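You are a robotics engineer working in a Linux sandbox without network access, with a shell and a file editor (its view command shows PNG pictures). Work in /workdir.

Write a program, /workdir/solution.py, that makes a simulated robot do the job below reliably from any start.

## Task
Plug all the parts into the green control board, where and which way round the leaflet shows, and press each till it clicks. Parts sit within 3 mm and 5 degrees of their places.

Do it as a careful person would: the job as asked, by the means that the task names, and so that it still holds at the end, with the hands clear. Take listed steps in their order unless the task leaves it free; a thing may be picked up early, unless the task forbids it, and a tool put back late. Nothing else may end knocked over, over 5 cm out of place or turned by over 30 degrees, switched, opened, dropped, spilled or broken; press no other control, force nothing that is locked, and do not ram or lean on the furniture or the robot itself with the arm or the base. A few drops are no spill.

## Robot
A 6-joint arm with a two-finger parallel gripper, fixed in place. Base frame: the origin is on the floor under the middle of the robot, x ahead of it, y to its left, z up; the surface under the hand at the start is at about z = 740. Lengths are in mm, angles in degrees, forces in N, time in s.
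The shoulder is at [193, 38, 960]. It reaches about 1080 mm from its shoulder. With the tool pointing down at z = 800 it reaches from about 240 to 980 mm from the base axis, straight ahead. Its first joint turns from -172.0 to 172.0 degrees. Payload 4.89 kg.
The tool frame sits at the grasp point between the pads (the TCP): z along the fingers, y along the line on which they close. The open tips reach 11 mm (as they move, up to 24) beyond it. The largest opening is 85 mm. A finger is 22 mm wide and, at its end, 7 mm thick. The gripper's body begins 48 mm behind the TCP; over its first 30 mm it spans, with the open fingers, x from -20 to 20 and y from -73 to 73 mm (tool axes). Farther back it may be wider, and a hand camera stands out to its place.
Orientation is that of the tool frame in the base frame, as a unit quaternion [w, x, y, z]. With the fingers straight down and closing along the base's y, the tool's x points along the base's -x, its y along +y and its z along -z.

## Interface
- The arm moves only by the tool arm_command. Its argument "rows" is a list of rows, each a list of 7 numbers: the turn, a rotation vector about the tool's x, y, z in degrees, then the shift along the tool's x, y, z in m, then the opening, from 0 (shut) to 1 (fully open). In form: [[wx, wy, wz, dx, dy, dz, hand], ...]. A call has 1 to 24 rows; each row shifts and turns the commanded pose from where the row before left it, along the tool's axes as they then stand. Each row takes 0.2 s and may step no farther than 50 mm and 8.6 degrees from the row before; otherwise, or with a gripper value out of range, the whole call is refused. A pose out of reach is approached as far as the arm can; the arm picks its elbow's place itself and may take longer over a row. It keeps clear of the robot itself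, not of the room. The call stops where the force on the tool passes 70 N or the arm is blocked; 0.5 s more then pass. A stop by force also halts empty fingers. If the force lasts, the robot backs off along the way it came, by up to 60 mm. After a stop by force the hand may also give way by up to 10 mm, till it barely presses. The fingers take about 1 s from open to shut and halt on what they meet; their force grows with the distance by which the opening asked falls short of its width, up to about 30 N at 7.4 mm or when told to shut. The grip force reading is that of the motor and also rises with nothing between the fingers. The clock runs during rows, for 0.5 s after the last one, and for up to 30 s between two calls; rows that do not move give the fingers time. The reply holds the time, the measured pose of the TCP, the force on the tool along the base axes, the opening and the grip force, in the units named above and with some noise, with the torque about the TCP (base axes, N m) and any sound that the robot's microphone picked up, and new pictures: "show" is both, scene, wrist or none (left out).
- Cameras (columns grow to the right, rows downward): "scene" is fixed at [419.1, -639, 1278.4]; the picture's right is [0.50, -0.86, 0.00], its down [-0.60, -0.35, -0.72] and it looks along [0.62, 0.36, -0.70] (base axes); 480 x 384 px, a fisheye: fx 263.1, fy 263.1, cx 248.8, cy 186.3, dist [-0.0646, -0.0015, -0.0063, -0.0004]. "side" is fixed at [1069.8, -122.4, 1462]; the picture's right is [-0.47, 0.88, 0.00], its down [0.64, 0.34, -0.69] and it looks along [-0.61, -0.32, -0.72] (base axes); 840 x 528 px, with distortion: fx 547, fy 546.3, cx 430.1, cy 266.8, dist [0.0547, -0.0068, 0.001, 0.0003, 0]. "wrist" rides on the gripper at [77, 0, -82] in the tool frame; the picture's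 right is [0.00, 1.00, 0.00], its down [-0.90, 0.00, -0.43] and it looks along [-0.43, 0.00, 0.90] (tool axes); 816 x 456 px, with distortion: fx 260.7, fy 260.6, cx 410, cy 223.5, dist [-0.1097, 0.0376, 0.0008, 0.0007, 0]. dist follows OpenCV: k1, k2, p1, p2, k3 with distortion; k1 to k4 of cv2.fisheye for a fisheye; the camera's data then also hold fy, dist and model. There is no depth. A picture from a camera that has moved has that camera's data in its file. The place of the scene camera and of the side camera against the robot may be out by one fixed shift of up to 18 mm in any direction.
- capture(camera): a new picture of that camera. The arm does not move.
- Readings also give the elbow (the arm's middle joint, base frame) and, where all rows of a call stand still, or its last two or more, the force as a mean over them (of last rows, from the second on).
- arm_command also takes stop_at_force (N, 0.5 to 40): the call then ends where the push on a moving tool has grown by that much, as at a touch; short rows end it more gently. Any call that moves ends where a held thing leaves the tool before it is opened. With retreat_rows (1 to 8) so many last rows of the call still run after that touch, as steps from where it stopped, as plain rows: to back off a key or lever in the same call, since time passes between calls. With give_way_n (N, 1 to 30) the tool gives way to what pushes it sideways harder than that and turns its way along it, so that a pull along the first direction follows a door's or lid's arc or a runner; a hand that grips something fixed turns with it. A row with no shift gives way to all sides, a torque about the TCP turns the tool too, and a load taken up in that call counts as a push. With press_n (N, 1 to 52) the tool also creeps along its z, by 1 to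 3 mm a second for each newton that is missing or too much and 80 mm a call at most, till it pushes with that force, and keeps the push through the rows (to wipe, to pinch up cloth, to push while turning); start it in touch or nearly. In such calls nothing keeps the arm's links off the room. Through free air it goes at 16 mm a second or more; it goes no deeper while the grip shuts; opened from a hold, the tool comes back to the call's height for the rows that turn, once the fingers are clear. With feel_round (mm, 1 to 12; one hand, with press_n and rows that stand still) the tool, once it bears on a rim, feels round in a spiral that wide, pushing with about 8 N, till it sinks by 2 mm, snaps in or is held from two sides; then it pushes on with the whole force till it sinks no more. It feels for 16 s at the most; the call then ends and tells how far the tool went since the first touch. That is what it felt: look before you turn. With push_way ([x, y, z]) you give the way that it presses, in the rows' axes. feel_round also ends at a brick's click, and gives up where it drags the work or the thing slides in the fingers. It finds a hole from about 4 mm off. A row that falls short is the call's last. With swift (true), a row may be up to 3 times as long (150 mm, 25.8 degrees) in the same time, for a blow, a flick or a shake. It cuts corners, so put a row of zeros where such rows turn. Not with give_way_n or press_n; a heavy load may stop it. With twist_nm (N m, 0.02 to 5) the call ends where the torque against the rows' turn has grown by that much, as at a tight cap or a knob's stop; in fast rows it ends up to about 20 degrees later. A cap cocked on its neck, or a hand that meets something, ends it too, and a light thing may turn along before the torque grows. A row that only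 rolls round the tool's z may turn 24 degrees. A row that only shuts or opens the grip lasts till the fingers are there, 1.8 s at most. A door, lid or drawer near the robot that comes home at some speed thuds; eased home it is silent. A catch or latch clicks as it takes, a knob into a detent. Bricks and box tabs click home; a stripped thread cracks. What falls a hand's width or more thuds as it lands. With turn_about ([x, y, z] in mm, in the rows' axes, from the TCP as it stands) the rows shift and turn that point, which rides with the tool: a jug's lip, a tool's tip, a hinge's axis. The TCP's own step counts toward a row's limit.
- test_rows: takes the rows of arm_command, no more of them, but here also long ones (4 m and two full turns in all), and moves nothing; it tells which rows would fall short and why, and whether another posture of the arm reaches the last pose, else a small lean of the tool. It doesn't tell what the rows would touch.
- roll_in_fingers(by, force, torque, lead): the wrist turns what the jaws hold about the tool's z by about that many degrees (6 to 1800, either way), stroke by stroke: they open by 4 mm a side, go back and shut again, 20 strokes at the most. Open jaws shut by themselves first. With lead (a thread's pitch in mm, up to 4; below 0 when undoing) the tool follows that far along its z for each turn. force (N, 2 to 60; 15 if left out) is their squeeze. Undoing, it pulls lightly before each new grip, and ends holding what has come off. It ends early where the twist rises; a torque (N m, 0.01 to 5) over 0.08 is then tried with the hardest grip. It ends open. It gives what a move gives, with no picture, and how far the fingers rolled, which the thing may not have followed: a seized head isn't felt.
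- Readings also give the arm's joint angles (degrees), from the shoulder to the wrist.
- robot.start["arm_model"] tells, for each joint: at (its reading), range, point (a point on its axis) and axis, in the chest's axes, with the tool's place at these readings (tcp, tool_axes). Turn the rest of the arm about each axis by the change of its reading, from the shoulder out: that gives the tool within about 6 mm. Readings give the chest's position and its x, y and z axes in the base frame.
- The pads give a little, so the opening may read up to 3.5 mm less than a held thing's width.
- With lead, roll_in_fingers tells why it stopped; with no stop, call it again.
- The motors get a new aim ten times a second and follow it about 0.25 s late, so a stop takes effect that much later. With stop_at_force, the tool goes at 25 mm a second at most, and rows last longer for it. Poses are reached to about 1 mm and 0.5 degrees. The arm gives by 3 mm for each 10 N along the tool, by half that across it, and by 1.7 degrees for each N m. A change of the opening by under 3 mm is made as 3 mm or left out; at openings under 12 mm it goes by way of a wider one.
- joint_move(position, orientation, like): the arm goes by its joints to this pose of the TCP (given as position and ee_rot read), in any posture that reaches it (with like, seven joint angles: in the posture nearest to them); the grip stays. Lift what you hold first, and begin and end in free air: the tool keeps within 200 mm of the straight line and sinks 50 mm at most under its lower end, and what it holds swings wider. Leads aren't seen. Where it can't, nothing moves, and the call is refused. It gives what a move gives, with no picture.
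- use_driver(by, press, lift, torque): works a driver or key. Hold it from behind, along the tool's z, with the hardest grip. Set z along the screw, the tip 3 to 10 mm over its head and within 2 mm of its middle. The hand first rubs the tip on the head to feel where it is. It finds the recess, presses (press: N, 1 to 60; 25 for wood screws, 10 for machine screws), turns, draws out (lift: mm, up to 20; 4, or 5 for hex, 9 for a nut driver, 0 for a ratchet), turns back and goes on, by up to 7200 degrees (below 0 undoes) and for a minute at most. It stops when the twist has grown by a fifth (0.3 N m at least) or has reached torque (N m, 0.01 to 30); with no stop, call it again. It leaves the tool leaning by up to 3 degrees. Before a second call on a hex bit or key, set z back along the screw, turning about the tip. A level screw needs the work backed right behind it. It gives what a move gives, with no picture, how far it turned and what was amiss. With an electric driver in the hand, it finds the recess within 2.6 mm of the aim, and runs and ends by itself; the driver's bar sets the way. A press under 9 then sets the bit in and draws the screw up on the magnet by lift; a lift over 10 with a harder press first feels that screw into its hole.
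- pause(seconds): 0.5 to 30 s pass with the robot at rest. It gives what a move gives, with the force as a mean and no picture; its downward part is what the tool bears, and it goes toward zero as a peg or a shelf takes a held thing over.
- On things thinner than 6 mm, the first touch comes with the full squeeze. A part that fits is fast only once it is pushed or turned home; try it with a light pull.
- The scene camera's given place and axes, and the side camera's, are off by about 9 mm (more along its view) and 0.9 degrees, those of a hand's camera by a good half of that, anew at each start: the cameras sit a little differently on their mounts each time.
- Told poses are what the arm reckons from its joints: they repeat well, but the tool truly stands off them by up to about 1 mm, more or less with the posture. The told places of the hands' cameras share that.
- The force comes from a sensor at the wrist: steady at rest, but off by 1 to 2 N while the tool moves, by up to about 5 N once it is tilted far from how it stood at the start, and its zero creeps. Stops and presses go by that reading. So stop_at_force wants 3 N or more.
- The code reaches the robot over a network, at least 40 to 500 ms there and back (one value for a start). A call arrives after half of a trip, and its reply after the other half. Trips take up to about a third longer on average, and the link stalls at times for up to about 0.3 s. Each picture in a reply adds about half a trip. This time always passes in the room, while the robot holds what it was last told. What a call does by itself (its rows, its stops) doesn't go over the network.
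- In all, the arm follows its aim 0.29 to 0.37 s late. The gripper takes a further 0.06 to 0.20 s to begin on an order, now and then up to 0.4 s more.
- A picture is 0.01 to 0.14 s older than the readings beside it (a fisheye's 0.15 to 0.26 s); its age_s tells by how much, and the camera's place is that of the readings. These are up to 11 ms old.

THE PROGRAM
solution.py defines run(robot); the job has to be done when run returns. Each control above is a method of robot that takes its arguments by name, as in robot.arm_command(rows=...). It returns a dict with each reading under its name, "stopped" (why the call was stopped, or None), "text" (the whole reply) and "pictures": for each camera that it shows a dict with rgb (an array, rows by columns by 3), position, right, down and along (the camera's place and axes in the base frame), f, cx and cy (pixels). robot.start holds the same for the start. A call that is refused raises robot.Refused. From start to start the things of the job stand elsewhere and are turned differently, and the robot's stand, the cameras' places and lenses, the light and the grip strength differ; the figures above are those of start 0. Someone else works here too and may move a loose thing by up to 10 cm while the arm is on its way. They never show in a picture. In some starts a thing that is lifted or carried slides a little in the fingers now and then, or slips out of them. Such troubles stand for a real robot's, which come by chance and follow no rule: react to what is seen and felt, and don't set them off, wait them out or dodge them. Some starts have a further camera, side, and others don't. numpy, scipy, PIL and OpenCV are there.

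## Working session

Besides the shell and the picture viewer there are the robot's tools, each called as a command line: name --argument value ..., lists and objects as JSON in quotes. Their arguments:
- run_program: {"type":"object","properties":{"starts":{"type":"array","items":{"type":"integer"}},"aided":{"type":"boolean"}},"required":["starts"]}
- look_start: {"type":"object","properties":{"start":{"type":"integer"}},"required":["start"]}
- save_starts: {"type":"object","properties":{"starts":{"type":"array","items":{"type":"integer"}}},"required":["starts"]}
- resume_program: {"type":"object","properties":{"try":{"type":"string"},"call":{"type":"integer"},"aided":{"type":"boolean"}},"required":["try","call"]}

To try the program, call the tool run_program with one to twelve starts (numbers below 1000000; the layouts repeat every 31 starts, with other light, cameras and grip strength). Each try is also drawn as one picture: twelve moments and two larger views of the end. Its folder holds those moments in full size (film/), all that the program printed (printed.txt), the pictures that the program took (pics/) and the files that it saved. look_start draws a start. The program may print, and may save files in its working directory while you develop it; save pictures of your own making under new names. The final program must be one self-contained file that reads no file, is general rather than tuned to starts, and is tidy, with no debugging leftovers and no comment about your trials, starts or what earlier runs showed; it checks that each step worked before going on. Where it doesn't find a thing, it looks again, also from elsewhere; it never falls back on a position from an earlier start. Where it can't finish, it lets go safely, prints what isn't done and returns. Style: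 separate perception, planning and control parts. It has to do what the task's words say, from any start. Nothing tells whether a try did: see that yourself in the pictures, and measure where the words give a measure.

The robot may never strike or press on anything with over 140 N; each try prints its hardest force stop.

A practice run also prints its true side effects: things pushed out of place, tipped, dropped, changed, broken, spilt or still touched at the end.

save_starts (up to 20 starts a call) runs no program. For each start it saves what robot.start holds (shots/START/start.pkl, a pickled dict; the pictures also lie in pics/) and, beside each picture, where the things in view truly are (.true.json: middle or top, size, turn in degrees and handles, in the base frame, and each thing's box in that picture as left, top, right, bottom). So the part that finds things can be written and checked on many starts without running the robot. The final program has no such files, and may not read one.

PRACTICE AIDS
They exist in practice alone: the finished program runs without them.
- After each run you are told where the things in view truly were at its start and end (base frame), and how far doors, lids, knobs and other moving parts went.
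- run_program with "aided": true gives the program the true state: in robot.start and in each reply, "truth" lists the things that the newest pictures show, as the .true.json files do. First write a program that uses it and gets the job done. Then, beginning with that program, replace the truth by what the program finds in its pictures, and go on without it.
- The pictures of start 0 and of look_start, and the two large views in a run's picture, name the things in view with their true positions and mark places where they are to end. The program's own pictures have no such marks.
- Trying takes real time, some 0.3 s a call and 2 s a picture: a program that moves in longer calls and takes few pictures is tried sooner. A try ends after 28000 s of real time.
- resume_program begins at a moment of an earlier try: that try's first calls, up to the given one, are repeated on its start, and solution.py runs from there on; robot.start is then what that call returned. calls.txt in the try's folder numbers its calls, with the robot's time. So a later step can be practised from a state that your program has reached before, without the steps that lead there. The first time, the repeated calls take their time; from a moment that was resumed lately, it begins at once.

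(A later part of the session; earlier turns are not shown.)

```bash
cd /workdir && ls && wc -l src/*.py && cat src/0_head.py src/a_geometry.py
```

```text
build.sh
dev
mk.sh
pics
runs
shots
solution.py
src
start0
truthlist.py
   25 src/0_head.py
  212 src/a_geometry.py
  229 src/b_models.py
  674 src/c_perception.py
  428 src/d_planning.py
  248 src/e_control.py
 1816 total
"""Plug the thirteen parts into the control board, in the order and the way round of the leaflet.

The parts of this file build on each other from top to bottom:

  Geometry    poses, convex solids and the camera's lens
  Models      the parts, the board, the holder, the leaflet and the hand, as solids
  Perception  finds those models in pictures of the wrist camera, and calibrates that camera
  Planning    arm kinematics, grasps, regrasps, viewpoints and paths
  Control     moves the arm, and carries out the job with a check after every step

Lengths are in mm and angles in degrees. A pose is a 4 x 4 matrix.
"""

from collections import Counter
from dataclasses import dataclass, field
from functools import cache, cached_property
from itertools import product

import cv2
import numpy as np
from numpy.linalg import norm
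from scipy.spatial import ConvexHull
from scipy.spatial.transform import Rotation


# ======================================================================================
# Geometry: poses, convex solids, the camera
# ======================================================================================

UP = np.array([0.0, 0.0, 1.0])


def pose(rotation, position=(0, 0, 0)):
    out = np.eye(4)
    out[:3, :3], out[:3, 3] = rotation, position
    return out


def shift(x=0.0, y=0.0, z=0.0):
    return pose(np.eye(3), (x, y, z))


def turn(axis, degrees):
    """A turn about "x", "y" or "z"; a stack of poses for an array of angles."""
    i, j = {"x": (1, 2), "y": (2, 0), "z": (0, 1)}[axis]
    angles = np.radians(degrees)
    out = np.tile(np.eye(4), (*np.shape(angles), 1, 1))
    out[..., i, i] = out[..., j, j] = np.cos(angles)
    out[..., j, i], out[..., i, j] = np.sin(angles), -np.sin(angles)
    return out


def turned_about(point, rotation):
    return shift(*point) @ rotation @ shift(*-np.asarray(point))


def twist(vector):
    """Pose from a rotation vector (degrees) followed by a shift (mm)."""
    return pose(cv2.Rodrigues(np.radians(np.asarray(vector[:3], float)))[0], vector[3:6])


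def untwist(transform):
    angles = Rotation.from_matrix(transform[:3, :3]).as_rotvec()
    return np.r_[np.degrees(angles), transform[:3, 3]]


def inverse(transform):
    rotation = transform[:3, :3].T
    return pose(rotation, -rotation @ transform[:3, 3])


def apply(transform, points):
    return np.asarray(points, float) @ transform[:3, :3].T + transform[:3, 3]


def spread(transforms, points):
    """The points as each of several poses places them."""
    return points @ transforms[:, :3, :3].transpose(0, 2, 1) + transforms[:, None, :3, 3]


def blend(start, end, share):
    """The pose that lies this share of the straight way from start to end."""
    return start @ twist(untwist(inverse(start) @ end) * share)


def gap(first, second):
    """Distance (mm) and angle (degrees) between two poses."""
    step = untwist(inverse(first) @ second)
    return norm(step[3:]), norm(step[:3])


def unit(vectors):
    vectors = np.asarray(vectors, float)
    return vectors / np.maximum(norm(vectors, axis=-1, keepdims=True), 1e-9)


def heading(vector):
    return float(np.degrees(np.arctan2(vector[1], vector[0])))


def angle_between(first, second):
    return np.degrees(np.arccos(np.clip((unit(first) * unit(second)).sum(-1), -1, 1)))


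def solve_robustly(residuals, start, rounds=8, scale=2.0, exact=0):
    """Gauss-Newton on whitened residuals; but for the last exact ones, outliers count less."""
    values = np.array(start, float)
    for _ in range(rounds):
        error = residuals(values)
        jacobian = np.array([(residuals(values + 1e-3 * axis) - error) / 1e-3
                             for axis in np.eye(len(values))])
        weights = 1 / np.sqrt(1 + (error / scale) ** 2)
        weights[len(weights) - exact:] = 1
        weighted = jacobian * weights
        step = np.linalg.solve(weighted @ jacobian.T + 1e-6 * np.eye(len(values)), -weighted @ error)
        values += step
        if np.abs(step).max() < 2e-3:
            break
    return values


class Solid:
    """A convex solid of one colour, spanned between two polygons with as many corners."""

    def __init__(self, lower, upper, colour):
        self.lower, self.upper = np.array(lower, float), np.array(upper, float)
        self.colour = colour
        self.corners = np.vstack([self.lower, self.upper])

    def moved(self, transform):
        return Solid(apply(transform, self.lower), apply(transform, self.upper), self.colour)

    def planes(self):
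        lower, upper = self.lower, self.upper
        caps = [np.cross(ring[1] - ring[0], ring[2] - ring[1]) for ring in (lower, upper)]
        normals = unit(np.vstack([np.cross(np.roll(lower, -1, 0) - lower, upper - lower), *caps]))
        anchors = np.vstack([lower, lower[:1], upper[:1]])
        normals *= np.sign(((anchors - self.corners.mean(0)) * normals).sum(1))[:, None]
        return np.c_[normals, (normals * anchors).sum(1)]

    def edges(self):
        starts = np.vstack([self.lower, self.upper, self.lower])
        ends = np.vstack([np.roll(self.lower, -1, 0), np.roll(self.upper, -1, 0), self.upper])
        return starts, ends


def box(length, width, z0, z1, colour, x=0.0, y=0.0, taper=0.0):
    """An upright box; its lower face is drawn in by taper on every side (the upper if negative)."""
    signs = np.array([(-1, -1), (1, -1), (1, 1), (-1, 1)])
    rings = [np.c_[signs * (length / 2 - inset, width / 2 - inset) + (x, y), np.full(4, z)]
             for z, inset in ((z0, max(taper, 0)), (z1, max(-taper, 0)))]
    return Solid(*rings, colour)


def cylinder(diameter, z0, z1, colour, x=0.0, y=0.0, taper=0.0):
    sides = 20 if diameter > 8 else 10
    angles = (np.arange(sides) + 0.5) * 2 * np.pi / sides
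    circle = np.c_[np.cos(angles), np.sin(angles)] * (1 + (np.pi / sides) ** 2 / 3)
    rings = [np.c_[circle * (diameter / 2 - inset) + (x, y), np.full(sides, z)]
             for z, inset in ((z0, max(taper, 0)), (z1, max(-taper, 0)))]
    return Solid(*rings, colour)


class Shape:
    """A union of convex solids that can be ray-cast and measured against."""

    def __init__(self, solids, spacing=1.3):
        self.solids, self.spacing = list(solids), spacing
        planes = [solid.planes() for solid in self.solids]
        self.planes = np.vstack(planes).astype(np.float32)
        self.firsts = np.cumsum([0] + [len(p) for p in planes[:-1]])
        self.colours = np.array([COLOURS.index(solid.colour) for solid in self.solids])
        self.corners = np.vstack([solid.corners for solid in self.solids])
        self.low, self.high = self.corners.min(0), self.corners.max(0)
        self.middle = (self.low + self.high) / 2
        self.radius = norm(self.corners - self.middle, axis=1).max()

    @cached_property
    def edge_samples(self):
        """Points along all edges, and the edges' directions there."""
        points, tangents = [], []
        for solid in self.solids:
            for start, end in zip(*solid.edges()):
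                count = int(round(norm(end - start) / self.spacing))
                shares = (np.arange(count) + 0.5) / max(count, 1)
                points.append(start + shares[:, None] * (end - start))
                tangents.append(np.tile(unit(end - start), (count, 1)))
        return np.vstack(points), np.vstack(tangents)

    def cast(self, origin, rays):
        """Distance to the first hit of each unit ray (inf if none), and the solid that it hits."""
        slope = self.planes[:, :3] @ np.asarray(rays, np.float32).T
        slope[slope == 0] = 1e-9
        reach = (self.planes[:, 3] - self.planes[:, :3] @ np.float32(origin))[:, None] / slope
        enter = np.maximum.reduceat(np.where(slope < 0, reach, -np.inf), self.firsts)
        leave = np.minimum.reduceat(np.where(slope > 0, reach, np.inf), self.firsts)
        enter[(enter > leave) | (enter < 0)] = np.inf
        return enter.min(0), enter.argmin(0)

    def distance(self, points):
        """A lower bound of each point's distance from the shape; negative inside."""
        heights = self.planes[:, :3] @ np.asarray(points, np.float32).T - self.planes[:, 3:]
        return np.maximum.reduceat(heights, self.firsts).min(0)


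class Lens:
    """Projection of a pinhole camera with OpenCV distortion, or of a fisheye."""

    def __init__(self, picture):
        self.focal = np.array([picture["f"], picture.get("fy", picture["f"])], float)
        self.centre = np.array([picture["cx"], picture["cy"]], float)
        self.dist = np.array(picture.get("dist", np.zeros(5)), float)
        self.fisheye = picture.get("model") == "fisheye"
        self.size = np.array(picture["rgb"].shape[1::-1])

    def _distort(self, flat):
        r2 = (flat ** 2).sum(-1, keepdims=True)
        if self.fisheye:
            radius = np.sqrt(r2) + 1e-9
            angle = np.arctan(radius)
            return flat / radius * angle * np.polyval(np.r_[self.dist[3::-1], 1], angle ** 2)
        k1, k2, p1, p2, k3 = np.r_[self.dist, 0][:5]
        skew = 2 * (flat * (p2, p1)).sum(-1, keepdims=True)
        return flat * (1 + r2 * (k1 + r2 * (k2 + r2 * k3)) + skew) + r2 * (p2, p1)

    def project(self, points):
        """Pixels of points in camera axes; those behind or far aside land outside the picture."""
        flat = points[..., :2] / np.maximum(points[..., 2:], 1e-3)
        wide = (flat ** 2).sum(-1, keepdims=True) > (30 if self.fisheye else 4.5)
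        return np.where(wide, -1e3, self._distort(np.clip(flat, -6, 6)) * self.focal + self.centre)

    def rays(self, pixels):
        target = (np.asarray(pixels, float) - self.centre) / self.focal
        flat = target.copy()
        for _ in range(12):
            flat += 0.8 * (target - self._distort(flat))
        return unit(np.concatenate([flat, np.ones_like(flat[..., :1])], -1))
```

```bash
cd /workdir && cat src/b_models.py
```

```text
# ======================================================================================
# Models: what the things of the job look like, and where the leaflet puts them
# ======================================================================================

PALETTE = {  # under a light in which the bench top reads (120, 120, 120)
    "table": (120, 120, 120), "wood": (138, 102, 68), "pcb": (24, 68, 37),
    "black": (35, 34, 35), "white": (176, 173, 167), "silver": (130, 126, 125),
    "orange": (180, 80, 30), "red": (168, 34, 32), "green": (52, 120, 58),
    "teal": (36, 108, 114), "yellow": (162, 135, 28), "gold": (120, 86, 22),
    "blue": (22, 40, 84), "purple": (70, 35, 82)}
COLOURS = list(PALETTE)

BENCH_HEIGHT = 740.0     # a first guess; it is measured along with the board
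BOARD_HEIGHT = 18.0      # of the circuit board's top over the bench
RIM_HEIGHT = 7.6         # of the highest sockets over the circuit board
WORK_RADIUS = 430.0      # loose parts are looked for this far round the board


@dataclass(eq=False)
class Kind:
    """A kind of part. Its frame has the board's axes when seated, and the origin at its foot."""

    name: str
    solids: list
    seats: list               # origins in the board's frame
    mark: tuple               # colours of which at least one shows from any side
    symmetry: int = 1         # so many turns about z look and fit the same
    entry: float = 7.0        # it first meets its socket this far above its seat
    pockets: tuple = ()       # origins in the holder's frame

    @cached_property
    def shape(self):
        return Shape(self.solids)

    @cached_property
    def twins(self):
        return [turn("z", 360 * step / self.symmetry) for step in range(self.symmetry)]

    @cached_property
    def mass_centre(self):
        volumes = [ConvexHull(solid.corners).volume for solid in self.solids]
        return np.average([solid.corners.mean(0) for solid in self.solids], 0, volumes)

    @cached_property
    def rests(self):
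        """The ways it can lie on the plane z = 0: (pose, tilt that tips it over), best first."""
        corners = self.shape.corners - self.mass_centre
        found = []
        for *down, offset in ConvexHull(corners).equations:
            rotation = Rotation.align_vectors([(0, 0, -1)], [down])[0].as_matrix()
            lying = corners @ rotation.T
            footprint = ConvexHull(lying[lying[:, 2] < offset + 0.15, :2], qhull_options="QJ")
            tipping = np.degrees(np.arctan2(-footprint.equations[:, 2].max(), -offset))
            found.append((shift(z=-offset) @ pose(rotation) @ shift(*-self.mass_centre), tipping))
        rests = []
        for rest, tipping in sorted(found, key=lambda item: -item[1]):
            if tipping > 4 and all((rest @ twin)[2, :3] @ other[2, :3] < 0.99
                                   for other, _ in rests for twin in self.twins):
                rests.append((rest, tipping))
        return rests


def module(length, width, colour, rail, rail_y):
    """A small circuit board on two rails; the back one is the shorter, which keys it."""
    return [box(length, width, 8.5, 10.1, colour), box(rail, 1.8, 0, 8.5, "black", y=-rail_y),
            box(rail - 5, 1.8, 0, 8.5, "black", y=rail_y)]


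def eye(x):
    return cylinder(16, -5.4, 7, "silver").moved(shift(x, 0, 18.5) @ turn("x", 90))


KINDS = [  # in the order of the leaflet's steps
    Kind("processor module", [
        *module(45.7, 19.7, "blue", 42.4, 8.2), box(9.7, 8.7, 10.1, 15.2, "silver", x=-19.7),
        *[box(37.8, 2.4, 10.1, 18.3, "black", y=y) for y in (-8.6, 8.6)],
        cylinder(3, 10.1, 12.3, "white", x=15),
        box(7.9, 7.9, 10.1, 11.1, "black").moved(shift(3) @ turn("z", 45))],
        seats=[(-14, 0, 0)], mark=("blue", "black")),
    Kind("motor driver", [
        *module(23.7, 17.8, "purple", 20.4, 7.2), box(13.9, 17, 10.1, 21, "silver", x=-4),
        cylinder(6.3, 10.1, 16.8, "yellow", x=7.9)],
        seats=[(40, 0, 0), (78, 0, 0)], mark=("purple",)),
    Kind("radio module", [
        *module(29.7, 17.8, "black", 26.4, 7.2), cylinder(5.9, 10.1, 25.6, "gold", x=-10),
        *[box(21.8, 2.2, 10.1, 18, "black", y=y) for y in (-7.8, 7.8)],
        box(11.5, 11.7, 10.1, 12.8, "silver", x=4)],
        seats=[(-74, 0, 0)], mark=("black",)),
    Kind("relay", [box(18.8, 15.2, 6.6, 22.3, "orange"), box(17, 13, 0, 6.6, "black")],
         seats=[(42, 48, 0), (78, 48, 0)], mark=("orange",), symmetry=2),
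    Kind("terminal block", [
        box(20.6, 12.7, 8.2, 19.7, "green"), box(20, 7.1, 0, 8.2, "green"),
        *[box(2.9, 0.2, 11.7, 14.6, "black", x, -6.3) for x in (-7.5, -2.5, 2.5, 7.5)]],
        seats=[(-76, 48, 0), (-36, 48, 0)], mark=("green",), entry=8.5,
        pockets=((-75, 0, 5), (-25, 0, 5))),
    Kind("blade fuse", [
        box(18.8, 4.7, 7, 19.7, "red"), *[box(5.3, 0.8, 0, 7, "silver", x) for x in (-4.65, 4.65)]],
        seats=[(3, 48, 0)], mark=("red",), symmetry=2, pockets=((20, 0, 5),)),
    Kind("display module", [
        *module(39.6, 29.6, "pcb", 36.4, 13.2), box(39.5, 21.6, 10.1, 18.5, "white", y=-4),
        box(34, 17, 18.5, 18.6, "black", y=-4), box(39.6, 2.4, 10.1, 18.3, "black", y=13.6)],
        seats=[(-28, -44, 0)], mark=("black",)),
    Kind("buzzer", [
        cylinder(18.8, 6, 16.8, "black"), cylinder(13, 0, 6, "black"),
        cylinder(3, 16.8, 16.9, "gold")],
        seats=[(-78, -46, 0)], mark=("black",), symmetry=20),
    Kind("distance sensor", [
        box(45, 1.5, 8.5, 28.6, "teal", y=6.1), box(12, 5.4, 0, 12, "white", y=1.5),
        eye(-13), eye(13)],
        seats=[(70, -46, 0)], mark=("teal",), entry=8.5, pockets=((78, -1.5, 5),)),
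    Kind("speed knob", [
        cylinder(19.3, 0, 15.7, "yellow"), cylinder(19.3, 15.7, 16.9, "yellow", taper=-1.2)],
        seats=[(22, -46, 8)], mark=("yellow",), symmetry=20, entry=13.0)]

BOARD = Shape([
    box(200, 140, -1.6, 0, "pcb"), box(220, 160, -BOARD_HEIGHT, -11, "silver"),
    *[box(24.2, 11.2, 0, 7.6, "green", x, 48) for x in (-76, -36)],
    *[box(21, 17.1, 0, 6, "black", x, 48) for x in (42, 78)],
    *[box(length - 2.5 * (1 + side), 5.8, 0, 6, "black", x, y + side * rail_y)
      for x, y, length, rail_y in ((-74, 0, 30.3, 7.2), (-14, 0, 46.3, 8.2), (40, 0, 24.3, 7.2),
                                   (78, 0, 24.3, 7.2), (-28, -44, 40.3, 13.2))
      for side in (-1, 1)],
    box(21.2, 7.7, 0, 6.6, "black", 3, 48), box(16.3, 9.5, 0, 7.6, "white", 70, -44.5),
    cylinder(17, 0, 5.5, "black", -78, -46), box(12, 12, 0, 7, "pcb", 22, -46),
    cylinder(6, 7, 19.5, "silver", 22, -46),
    *[cylinder(5.5, 0, 2, "silver", x, y) for x in (-95, 95) for y in (-65, 65)]], spacing=4)

LABELS = [  # the white print on the board: text and middle
    ("MOTOR", -75.70, 32.52), ("MOTOR", -35.90, 32.52), ("FUSE", 3.00, 32.48),
    ("RELAY", 41.78, 32.39), ("RELAY", 77.55, 32.39), ("RADIO", -73.79, -15.22),
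    ("CPU", -14.10, -15.24), ("DRIVER", 39.69, -15.13), ("DRIVER", 77.45, -15.14),
    ("BUZZER", -77.72, -60.70), ("SPEED", 21.74, -62.33), ("RANGE", 69.41, -58.78)]

HOLDER = Shape([box(219, 39.5, 0, 5, "white")] + [
    solid for x, length, width, top in ((-75, 21, 8, 10.6), (-25, 21, 8, 10.6),
                                        (20, 20.7, 7.1, 15.8), (78, 14.2, 8.2, 11.2))
    for solid in (box(length + 6, width + 6, 5, top, "white", x),
                  box(length, width, top, top + 0.05, "table", x))], spacing=2.5)

# The leaflet's frame: the middle of its lower edge, with y pointing away from the board.
LEAFLET_WIDTH, LEAFLET_TOP = 420.0, 270.0
LEAFLET = [box(LEAFLET_WIDTH + 30, 300, 0, 10 * step + 10, "white", y=146 + 5 * step)
           for step in range(int(LEAFLET_TOP / 10))]
NEIGHBOURS = [  # room left for whatever stands beside and behind it, and for the wall
    *[box(500, 400, 0, 70, "table", x, -200) for x in (-650, 650)],
    *[box(600, 400, 0, LEAFLET_TOP, "table", x, 230) for x in (-620, 620)],
    box(1900, 400, 0, 2000, "table", y=480)]

CAMERA = shift(76.8, 0, -81.7) @ turn("y", -25.5) @ turn("z", 90)  # in the frame of the tool
FULL_OPENING = 85.0
PAD_WIDTH, PAD_LENGTH = 22.0, 37.5


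def fingertip(opening):
    """How far the tips reach beyond the TCP: the fingers swing on an arc."""
    return np.sqrt(57.5 ** 2 - (np.asarray(opening) / 2 - 5.7) ** 2) - 33.2


def finger(opening):
    """The finger on the side of the tool's +y, with its links."""
    def link(start, end, width, thickness):
        across = unit(np.subtract(end, start))[::-1] * (1, -1) * thickness / 2
        ring = np.array([start - across, start + across, end + across, end - across])
        return Solid(*[np.c_[np.full(4, x), ring] for x in (-width / 2, width / 2)], "black")

    y, z = opening / 2, fingertip(opening)
    return [box(PAD_WIDTH, 6.6, z - PAD_LENGTH, z, "black", y=y + 3.3),
            link((y + 10, z - 7), (y + 10, z - 40), 14, 8),
            link((y + 7, z - 46), (y + 31, z - 51), 27, 13),
            link((13.2, -77.5), (y + 7.5, z - 44.5), 39, 12),
            link((y + 25.5, z - 51), (0.17 * y + 55, -63 - 0.56 * y), 27, 12)]


PALM = [box(40, 75, -100, -50, "black"), cylinder(76, -150, -92, "black"),
        box(16, 40, -130, -85, "black", x=-43)]
CAMERA_BODY = box(28, 28, -28, 2, "black").moved(CAMERA)


@dataclass(eq=False)
class Part:
    """A part as it is believed to lie, and the views that showed it there."""

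    kind: Kind
    pose: np.ndarray
    views: list = field(default_factory=list)
    verdict: object = None

    @property
    def middle(self):
        return apply(self.pose, self.kind.shape.middle)


@dataclass
class Scene:
    """All that is known of the workplace. Poses are in the robot's base frame."""

    board: np.ndarray = None
    leaflet: np.ndarray = None
    holder: np.ndarray = None
    loose: list = field(default_factory=list)
    seated: list = field(default_factory=list)      # (kind, seat)
    clutter: np.ndarray = None                      # points over leads and other low things
    bench_points: np.ndarray = None                 # a grid over what is surely bench

    @property
    def bench(self):
        """A frame on the bench top, under the board."""
        return self.board @ shift(z=-BOARD_HEIGHT)

    def things(self, without=None):
        """(shape, pose) of the board, the holder and the parts."""
        things = [(BOARD, self.board)]
        things += [(kind.shape, self.board @ shift(*seat)) for kind, seat in self.seated]
        things += [(part.kind.shape, part.pose) for part in self.loose if part is not without]
        return things + ([] if self.holder is None else [(HOLDER, self.holder)])

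    def obstacles(self, without=None):
        solids = [solid.moved(at) for shape, at in self.things(without) for solid in shape.solids]
        if self.leaflet is not None:
            solids += [solid.moved(self.leaflet) for solid in LEAFLET + NEIGHBOURS]
        return solids

    def is_open(self, points):
        """Which points lie neither under the leaflet nor among the things beside it."""
        local = apply(inverse(self.leaflet), points)
        x, y = np.abs(local[..., 0]), local[..., 1]
        return (x < 440) & (y < np.where(x < LEAFLET_WIDTH / 2 + 20, 0, 60))
```

```bash
cd /workdir && sed -n 1,380p src/c_perception.py
```

```text
# ======================================================================================
# Perception: colours and outlines of the models, matched against pictures
# ======================================================================================

MISMATCH = 5.0           # the most that one pixel of the wrong colour can cost
SHADES = {"table": (0.4, 0.2), "wood": (0.4, 0.25), "black": (1.4, 0.3), "silver": (0.8, 0.35),
          "white": (0.45, 0.2)}  # spread of the log of the brightness, downward and upward
GROUND = [COLOURS.index("table"), COLOURS.index("wood")]


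@cache
def colour_table():
    """How unlikely each colour of the palette is to look like this, in any shade and glare."""
    levels = ((np.arange(64, dtype=np.float32) + 0.5) / 4) ** 2
    seen = np.stack(np.meshgrid(levels, levels, levels, indexing="ij"), -1)
    level = seen.mean(-1)
    tint = seen - level[..., None]
    table = np.empty((*level.shape, len(COLOURS)), np.float32)
    for index, (name, colour) in enumerate(PALETTE.items()):
        own_level, own_tint = np.mean(colour), np.subtract(colour, np.mean(colour))
        shade = level / own_level
        if norm(own_tint) > 12:
            shade = np.clip(tint @ own_tint / (own_tint @ own_tint), 0.02, shade)
        elif name == "black":
            shade = np.minimum(shade, 1.1)
        darker, lighter = SHADES.get(name, (0.65, 0.22))
        misfit = norm(tint - shade[..., None] * own_tint, axis=-1) / (2.0 + 0.03 * level)
        table[..., index] = (misfit ** 2 / 2 + (level - shade * own_level) / 18
                             + (np.log(shade) / np.where(shade < 1, darker, lighter)) ** 2 / 2)
    return np.minimum(table, MISMATCH)


def colour_costs(colours):
    cells = (np.sqrt(colours.clip(0, 255)) * 4).astype(int)
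    return colour_table()[cells[..., 0], cells[..., 1], cells[..., 2]]


class Camera:
    """What is learnt of a camera: how it truly sits on its mount, and its colour balance."""

    def __init__(self):
        self.correction = np.eye(4)
        self.gain = np.array([0.85, 0.95, 0.88])

    def view(self, picture, opening=None, scene=None):
        view = View(self, picture, opening)
        if scene is not None and scene.board is not None:
            self._balance(view, scene)
        burnt = (view.rgb.max(-1) > 248) & (view.rgb.min(-1) > 205)
        view.rgb *= np.float32(self.gain)
        view.rgb[burnt] = view.rgb[burnt].max(-1, keepdims=True)
        return view

    def _balance(self, view, scene):
        """Set the gains so that the bench round the board looks as in the palette."""
        points = np.array(list(product(range(-300, 301, 6), range(-300, 301, 6), [0])))
        points = apply(scene.bench, points[(np.abs(points) > (125, 95, 0)).any(1)])
        if scene.leaflet is not None:
            points = points[apply(inverse(scene.leaflet), points)[:, 1] < -10]
        colours, seen = view.sample(points[None])
        balanced = colours[seen] * self.gain
        grey = colours[seen][np.ptp(balanced, axis=1) < 0.22 * balanced.mean(1)]
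        if len(grey) > 150:
            level = grey.mean(1)
            usual = np.abs(level / np.percentile(level, 62) - 1) < 0.07
            self.gain = np.divide(PALETTE["table"], np.median(grey[usual], 0))


class View:
    """One picture with its camera's pose; for the wrist camera, with the hand masked out."""

    def __init__(self, camera, picture, opening):
        self.camera, self.lens = camera, Lens(picture)
        self.rgb = picture["rgb"].astype(np.float32)
        left, _, right = np.linalg.svd(np.array([picture[k] for k in ("right", "down", "along")]).T)
        self.told = pose(left @ right, picture["position"])
        self.free = np.zeros(self.rgb.shape[:2], np.uint8)
        self.free[2:-2, 2:-2] = 1
        if opening is not None:
            fingers = finger(opening)
            for solid in [*fingers, *[s.moved(turn("z", 180)) for s in fingers], *PALM[:1]]:
                pixels = self.pixels(apply(self.tool, Shape([solid], 4).edge_samples[0]))
                pixels = pixels[pixels[:, 0] > -1e3]
                if len(pixels):
                    cv2.fillConvexPoly(self.free, cv2.convexHull(np.int32(pixels + 0.5)), 0)
            self.free = cv2.erode(self.free, np.ones((3, 3), np.uint8))

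    @property
    def pose(self):
        return self.told @ self.camera.correction

    @property
    def tool(self):
        return self.told @ inverse(CAMERA)

    @property
    def origin(self):
        return self.pose[:3, 3]

    def pixels(self, points):
        return self.lens.project(apply(inverse(self.pose), points))

    def read(self, pixels):
        """Colours at a grid of pixels, and which of them show the room and not the hand."""
        columns, rows = np.float32(pixels[..., 0]), np.float32(pixels[..., 1])
        return (cv2.remap(self.rgb, columns, rows, cv2.INTER_CUBIC).clip(0),
                cv2.remap(self.free, columns, rows, cv2.INTER_NEAREST) > 0)

    def sample(self, points):
        return self.read(self.pixels(points))

    def flat(self, frame, half_size, cell):
        """The picture laid onto the frame's plane z = 0: rows run along its y, columns along x."""
        x, y = np.meshgrid(*[np.arange(-round(half / cell), round(half / cell) + 1) * cell
                             for half in np.broadcast_to(half_size, 2)])
        return self.sample(apply(frame, np.stack([x, y, 0 * x], -1)))

    def shows(self, point, radius):
        """The share of a level ring round the point that is in view."""
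        angles = np.linspace(0, 2 * np.pi, 12, endpoint=False)
        return self.sample((point + radius * np.c_[np.cos(angles), np.sin(angles), 0 * angles])[None])[1].mean()

    def resolution(self, point):
        return self.lens.focal[0] / norm(point - self.origin)


def first_hits(things, origin, points):
    """For the rays through the points: the distance to the nearest thing, and its colour."""
    rays = unit(points - origin)
    depths, colours = np.full(len(rays), np.inf), np.full(len(rays), GROUND[0])
    for shape, at in things:
        centre = apply(at, shape.middle) - origin
        near = np.flatnonzero(norm(np.cross(rays, centre), axis=1) < shape.radius)
        if len(near):
            depth, solid = shape.cast(apply(inverse(at), origin), rays[near] @ at[:3, :3])
            closer = depth < depths[near]
            depths[near[closer]], colours[near[closer]] = depth[closer], shape.colours[solid[closer]]
    return depths, colours


def hidden(points, view, things, depth):
    """Which points lie more than depth behind one of the things."""
    return first_hits(things, view.origin, points)[0] < norm(points - view.origin, axis=1) - depth


# ---- flat things: the board, the leaflet and the holder ----

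def mosaic(views, frame, half_size, cell, feature):
    """The mean over the views of a feature of the colours on a plane; 0 where none shows it."""
    total, count = 0.0, 1e-6
    for view in views:
        colours, seen = view.flat(frame, half_size, cell)
        total, count = total + feature(colours) * seen[..., None], count + seen[..., None]
    return np.float32(total / count)


def match_flat(image, template, cell, yaws, x_range, y_range):
    """The best score of a template on a mosaic, and its pose there, turned about the middle."""
    middle = (np.array(image.shape[1::-1]) - 1) / 2
    half = (np.array(template.shape[1::-1]) - 1) / 2
    low = np.array([x_range[0], y_range[0]]) / cell - half
    size = np.int32(np.array([x_range[1], y_range[1]]) / cell + half - low + 1)
    best = (-np.inf, None)
    for yaw in yaws:
        rotation = turn("z", yaw)[:2, :2]
        turned = cv2.warpAffine(image, np.c_[rotation, middle + rotation @ low], size,
                                flags=cv2.INTER_LINEAR | cv2.WARP_INVERSE_MAP)
        _, score, _, where = cv2.minMaxLoc(cv2.matchTemplate(turned, template, cv2.TM_CCORR))
        if score > best[0]:
            best = (score, turn("z", yaw) @ shift(*(low + half + where) * cell))
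    return best


def top_view(shape, half_size, cell):
    """The colour of the shape at each cell, seen from above; the bench's where it isn't."""
    x, y = np.meshgrid(*[np.arange(-round(h / cell), round(h / cell) + 1) * cell for h in half_size])
    _, colours = first_hits([(shape, np.eye(4))], np.array([0, 0, 5e3]), np.c_[x.flat, y.flat, 0 * x.ravel()])
    return colours.reshape(x.shape)


def share(mask):
    return np.float32(mask / mask.sum())


def brightness(colours):
    """Log of the brightness of grey things, as against the bench; 0 for coloured ones."""
    level = colours.mean(-1, keepdims=True) + 1
    grey = np.ptp(colours, axis=-1, keepdims=True) < 0.22 * level
    return np.log(level / PALETTE["table"][0]).clip(-0.5, 0.45) * grey


def find_boards(views, centre, reach):
    """(score, pose) of what looks like the board within reach of a point, best first."""
    def green_and_dark(colours):
        red, green, blue = np.moveaxis(colours + 8, -1, 0)
        greenness = np.clip((green / np.maximum(red, 0.9 * blue) - 1.12) / 0.25, 0, 1)
        return np.stack([greenness, -np.log(green / 70).clip(-0.9, 0.2)], -1)

    cell = 3.0
    frame = shift(*centre[:2], BENCH_HEIGHT + BOARD_HEIGHT)
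    image = mosaic(views, frame, reach + 200, cell, green_and_dark)
    colours = top_view(BOARD, (135, 105), cell)
    print_, sockets = (colours == COLOURS.index(name) for name in ("pcb", "black"))
    round_it = np.isin(colours, [GROUND[0], COLOURS.index("silver")])
    template = np.dstack([share(print_) - share(round_it), share(sockets) - share(print_)])
    density = cv2.blur(image[..., 0], (45, 45)) - cv2.blur(image[..., 0], (101, 101))
    found = []
    for _ in range(4):
        _, _, _, where = cv2.minMaxLoc(density)
        cv2.circle(density, where, 45, -1.0, -1)
        window = np.dstack([cv2.getRectSubPix(np.ascontiguousarray(layer), (141, 141), where)
                            for layer in np.moveaxis(image, -1, 0)])
        score, at = match_flat(window, template, cell, range(0, 360, 3), (-45, 45), (-45, 45))
        found.append((score, frame @ shift(*(np.array(where) - (len(image) - 1) / 2) * cell) @ at))
    return sorted(found, key=lambda item: -item[0])


def find_leaflet(views, scene):
    """Score and pose of the leaflet, by its long white lower edge that faces the board."""
    cell = 3.0
    x, y = np.meshgrid(np.arange(-80, 81) * cell, np.arange(-24, 25) * cell)
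    across = np.abs(x) < LEAFLET_WIDTH / 2
    template = (share(across & (y > 0) & (y < 14)) - share(across & (y < 0) & (y > -14))
                + 0.5 * share(across & (y > 45)) - 0.5 * share(across & (y < -14) & (y > -40))
                + 0.15 * share(across & (y > 0) & (y < 25)) - 0.15 * share(~across & (y > 0) & (y < 25)))
    image = mosaic(views, scene.bench, 540, cell, brightness)
    score, at = match_flat(image, template, cell, np.arange(0, 360, 1.5), (-150, 150), (90, 300))
    return score, scene.bench @ at


def find_holder(views, scene):
    """Score and pose of the white holder strip, with its x along the leaflet's."""
    cell = 2.0
    frame = scene.leaflet.copy()
    frame[:3, 3] = scene.bench[:3, 3] + (0, 0, 5)
    x, y = np.meshgrid(np.arange(-62, 63) * cell, np.arange(-17, 18) * cell)
    inside = (np.abs(x) < HOLDER.high[0]) & (np.abs(y) < HOLDER.high[1])
    ends = np.abs(x) > HOLDER.high[0] - 14
    template = (share(inside) - share(~inside)
                + 0.3 * share(inside & ends) - 0.3 * share(~inside & ends & (np.abs(y) < 20)))
    image = mosaic(views, frame, 440, cell, brightness)
    rows, columns = np.mgrid[:len(image), :len(image)] * cell - 440
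    points = apply(frame, np.stack([columns, rows, 0 * rows], -1))
    image[apply(inverse(scene.leaflet), points)[..., 1] > -10] = 0
    image[(np.abs(apply(inverse(scene.board), points)[..., :2]) < (112, 82)).all(-1)] = 0
    score, at = match_flat(image, template, cell, np.arange(-90, 90, 1.5), (-240, 240), (-300, 300))
    return score, frame @ at @ shift(z=-5)


# ---- the board's print, which fixes its pose and the camera's mount ----

LETTER_WIDTHS = {"I": 0.278, "M": 0.833, **dict.fromkeys("FLTZ", 0.611),
                 **dict.fromkeys("EPSVY", 0.667), **dict.fromkeys("ABCDNRU", 0.722),
                 **dict.fromkeys("GO", 0.778)}
PRINT_CELL = 0.25


@cache
def print_template(text):
    """The text in bold capitals, in the cells and the row order of View.flat."""
    em, fine = 7.55, 16
    width, height, stroke = sum(LETTER_WIDTHS[c] for c in text) * em, 0.688 * em, 0.135 * em
    size = np.round((np.array([width, height]) / 2 + 1.5) / PRINT_CELL).astype(int) * 2 + 1
    canvas = np.zeros(size[::-1] * int(fine * PRINT_CELL), np.uint8)
    left = -width / 2
    for letter in text:
        glyph = cv2.putText(np.zeros((400, 400), np.uint8), letter, (50, 300),
                            cv2.FONT_HERSHEY_SIMPLEX, 10, 255)
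        dots = np.argwhere(glyph)[:, ::-1]
        dots = (dots - dots.min(0) + 0.5) / (np.ptp(dots, axis=0) + 1)
        advance = LETTER_WIDTHS[letter] * em
        inset = (0.015 if letter in "AVYT" else 0.055) * em + stroke / 2
        dots = dots * (advance - 2 * inset, stroke - height) + (left + inset, (height - stroke) / 2)
        for dot in dots * fine + np.array(canvas.shape[::-1]) / 2 - 0.5:
            cv2.circle(canvas, np.int32(dot * 16), int(stroke * fine * 8), 255, -1, shift=4)
        left += advance
    return cv2.GaussianBlur(np.float32(cv2.resize(canvas, size, interpolation=cv2.INTER_AREA)), (0, 0), 1)


def read_labels(view, board, reach, things=()):
    """Points of the board's print, in its frame, and the pixels at which the view shows them."""
    points, pixels = [], []
    for text, x, y in LABELS:
        template = print_template(text)
        half = (np.array(template.shape[::-1]) - 1) / 2 * PRINT_CELL
        frame = board @ shift(x, y)
        outline = apply(frame, list(product(np.linspace(1.5 - half[0], half[0] - 1.5, 7), (-2, 2), [0])))
        if (view.resolution(frame[:3, 3]) < 0.9 or not view.sample(outline[None])[1].all()
                or hidden(outline, view, things, 2).any()):
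            continue
        patch = view.flat(frame, half + reach, PRINT_CELL)[0][..., 0].copy()
        scores = cv2.matchTemplate(patch, template, cv2.TM_CCOEFF_NORMED)
        _, score, _, (column, row) = cv2.minMaxLoc(scores)
        if score > 0.68 and 0 < column < scores.shape[1] - 1 and 0 < row < len(scores) - 1:
            peak = np.add((column, row), (vertex(*scores[row, column - 1:column + 2]),
                                          vertex(*scores[row - 1:row + 2, column])))
            points.append((x, y, 0))
            pixels.append(view.pixels(apply(frame, [*(peak * PRINT_CELL - reach), 0])))
    return np.reshape(points, (-1, 3)), np.reshape(pixels, (-1, 2))


def vertex(before, peak, after):
    """Where a parabola through three values, one step apart, has its top."""
    return 0.5 * (before - after) / np.minimum(before + after - 2 * peak, -1e-9)


def register_board(views, board, reach, things=(), calibrate=False):
    """The board's pose from its print, and how many labels agree; may also set the mount."""
    camera = views[0].camera
    agreeing = 0
    for radius in (reach, 2.0):
        sightings = [(view, *read_labels(view, board, radius, things)) for view in views]
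        if sum(len(points) for _, points, _ in sightings) < 2:
            return board, 0

        def misses(values):
            at, mount = board @ twist([0, 0, *values[:4]]), camera.correction
            if calibrate:
                mount = twist(values[4:])
            return np.vstack([view.lens.project(apply(inverse(view.told @ mount) @ at, points)) - pixels
                              for view, points, pixels in sightings])

        doubts = [5, 20, 20, 10, 0.7, 0.7, 0.7, 5, 5, 5] if calibrate else [reach / 4, reach, reach, 1]
        start = np.r_[np.zeros(4), untwist(camera.correction)][:len(doubts)]
        values = solve_robustly(lambda v: np.r_[misses(v).ravel() / 0.3, v / doubts], start, 20)
        agreeing = int((norm(misses(values), axis=1) < 1.5).sum())
        board = board @ twist([0, 0, *values[:4]])
        if calibrate:
            camera.correction = twist(values[4:])
    return board, agreeing


# ---- solid things: poses from colours, then from outlines ----

@dataclass
class Trace:
    """Points on a shape's edges, and what a view shows of those edges."""

    points: np.ndarray       # in the shape's frame
    pixels: np.ndarray       # where the edge was found
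    normals: np.ndarray      # of the edge in the picture
    weights: np.ndarray      # how clearly it was found
    contrasts: np.ndarray    # how clearly it should show

    def misses(self, lens, shape_in_camera):
        return ((lens.project(apply(shape_in_camera, self.points)) - self.pixels) * self.normals).sum(1)


def trace_outline(shape, at, view, reach, things):
    """Look for the shape's visible colour edges up to reach pixels aside of where they should be."""
    origin = apply(inverse(at), view.origin)
    points, tangents = shape.edge_samples
    sights = points - origin
    sides = np.cross(tangents, unit(sights))
    keep = (norm(sides, axis=1) > 0.3) & (shape.cast(origin, unit(sights))[0] > norm(sights, axis=1) - 0.15)
    points, tangents, sides = points[keep], tangents[keep], unit(sides[keep])
    colours = []
    for side in (-0.25, 0.25):
        depth, solid = shape.cast(origin, unit(points + side * sides - origin))
        colours.append(np.where(np.isfinite(depth), shape.colours[solid], -1))
    world = apply(at, points)
    keep = (colours[0] != colours[1]) & ~hidden(world, view, things, 4)
    keep &= view.sample(world[None])[1][0] if len(world) else False
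    if not keep.any():
        return Trace(*[np.zeros((0, *size)) for size in ([3], [2], [2], [], [])])
    points, colours = points[keep], np.array(colours)[:, keep]
    pixels = view.pixels(world[keep])
    along = unit(view.pixels(apply(at, points + 0.1 * tangents[keep])) - pixels)
    normals = along[:, ::-1] * (-1, 1)
    aside = view.pixels(apply(at, points + 0.1 * sides[keep])) - pixels
    normals *= np.sign((aside * normals).sum(1))[:, None]

    steps = np.arange(-reach - 2, reach + 2.1, 0.5)
    lines = pixels[:, None] + steps[:, None] * normals[:, None]
    profile = np.mean([view.read(lines + step * along[:, None])[0] for step in (-0.8, 0, 0.8)], 0)
    slope = norm(profile[:, 2:] - profile[:, :-2], axis=-1)
    slope = (slope[:, 1:-3] + 2 * slope[:, 2:-2] + slope[:, 3:-1]) / 4
    likeness = np.exp(-0.5 * colour_costs(profile))
```

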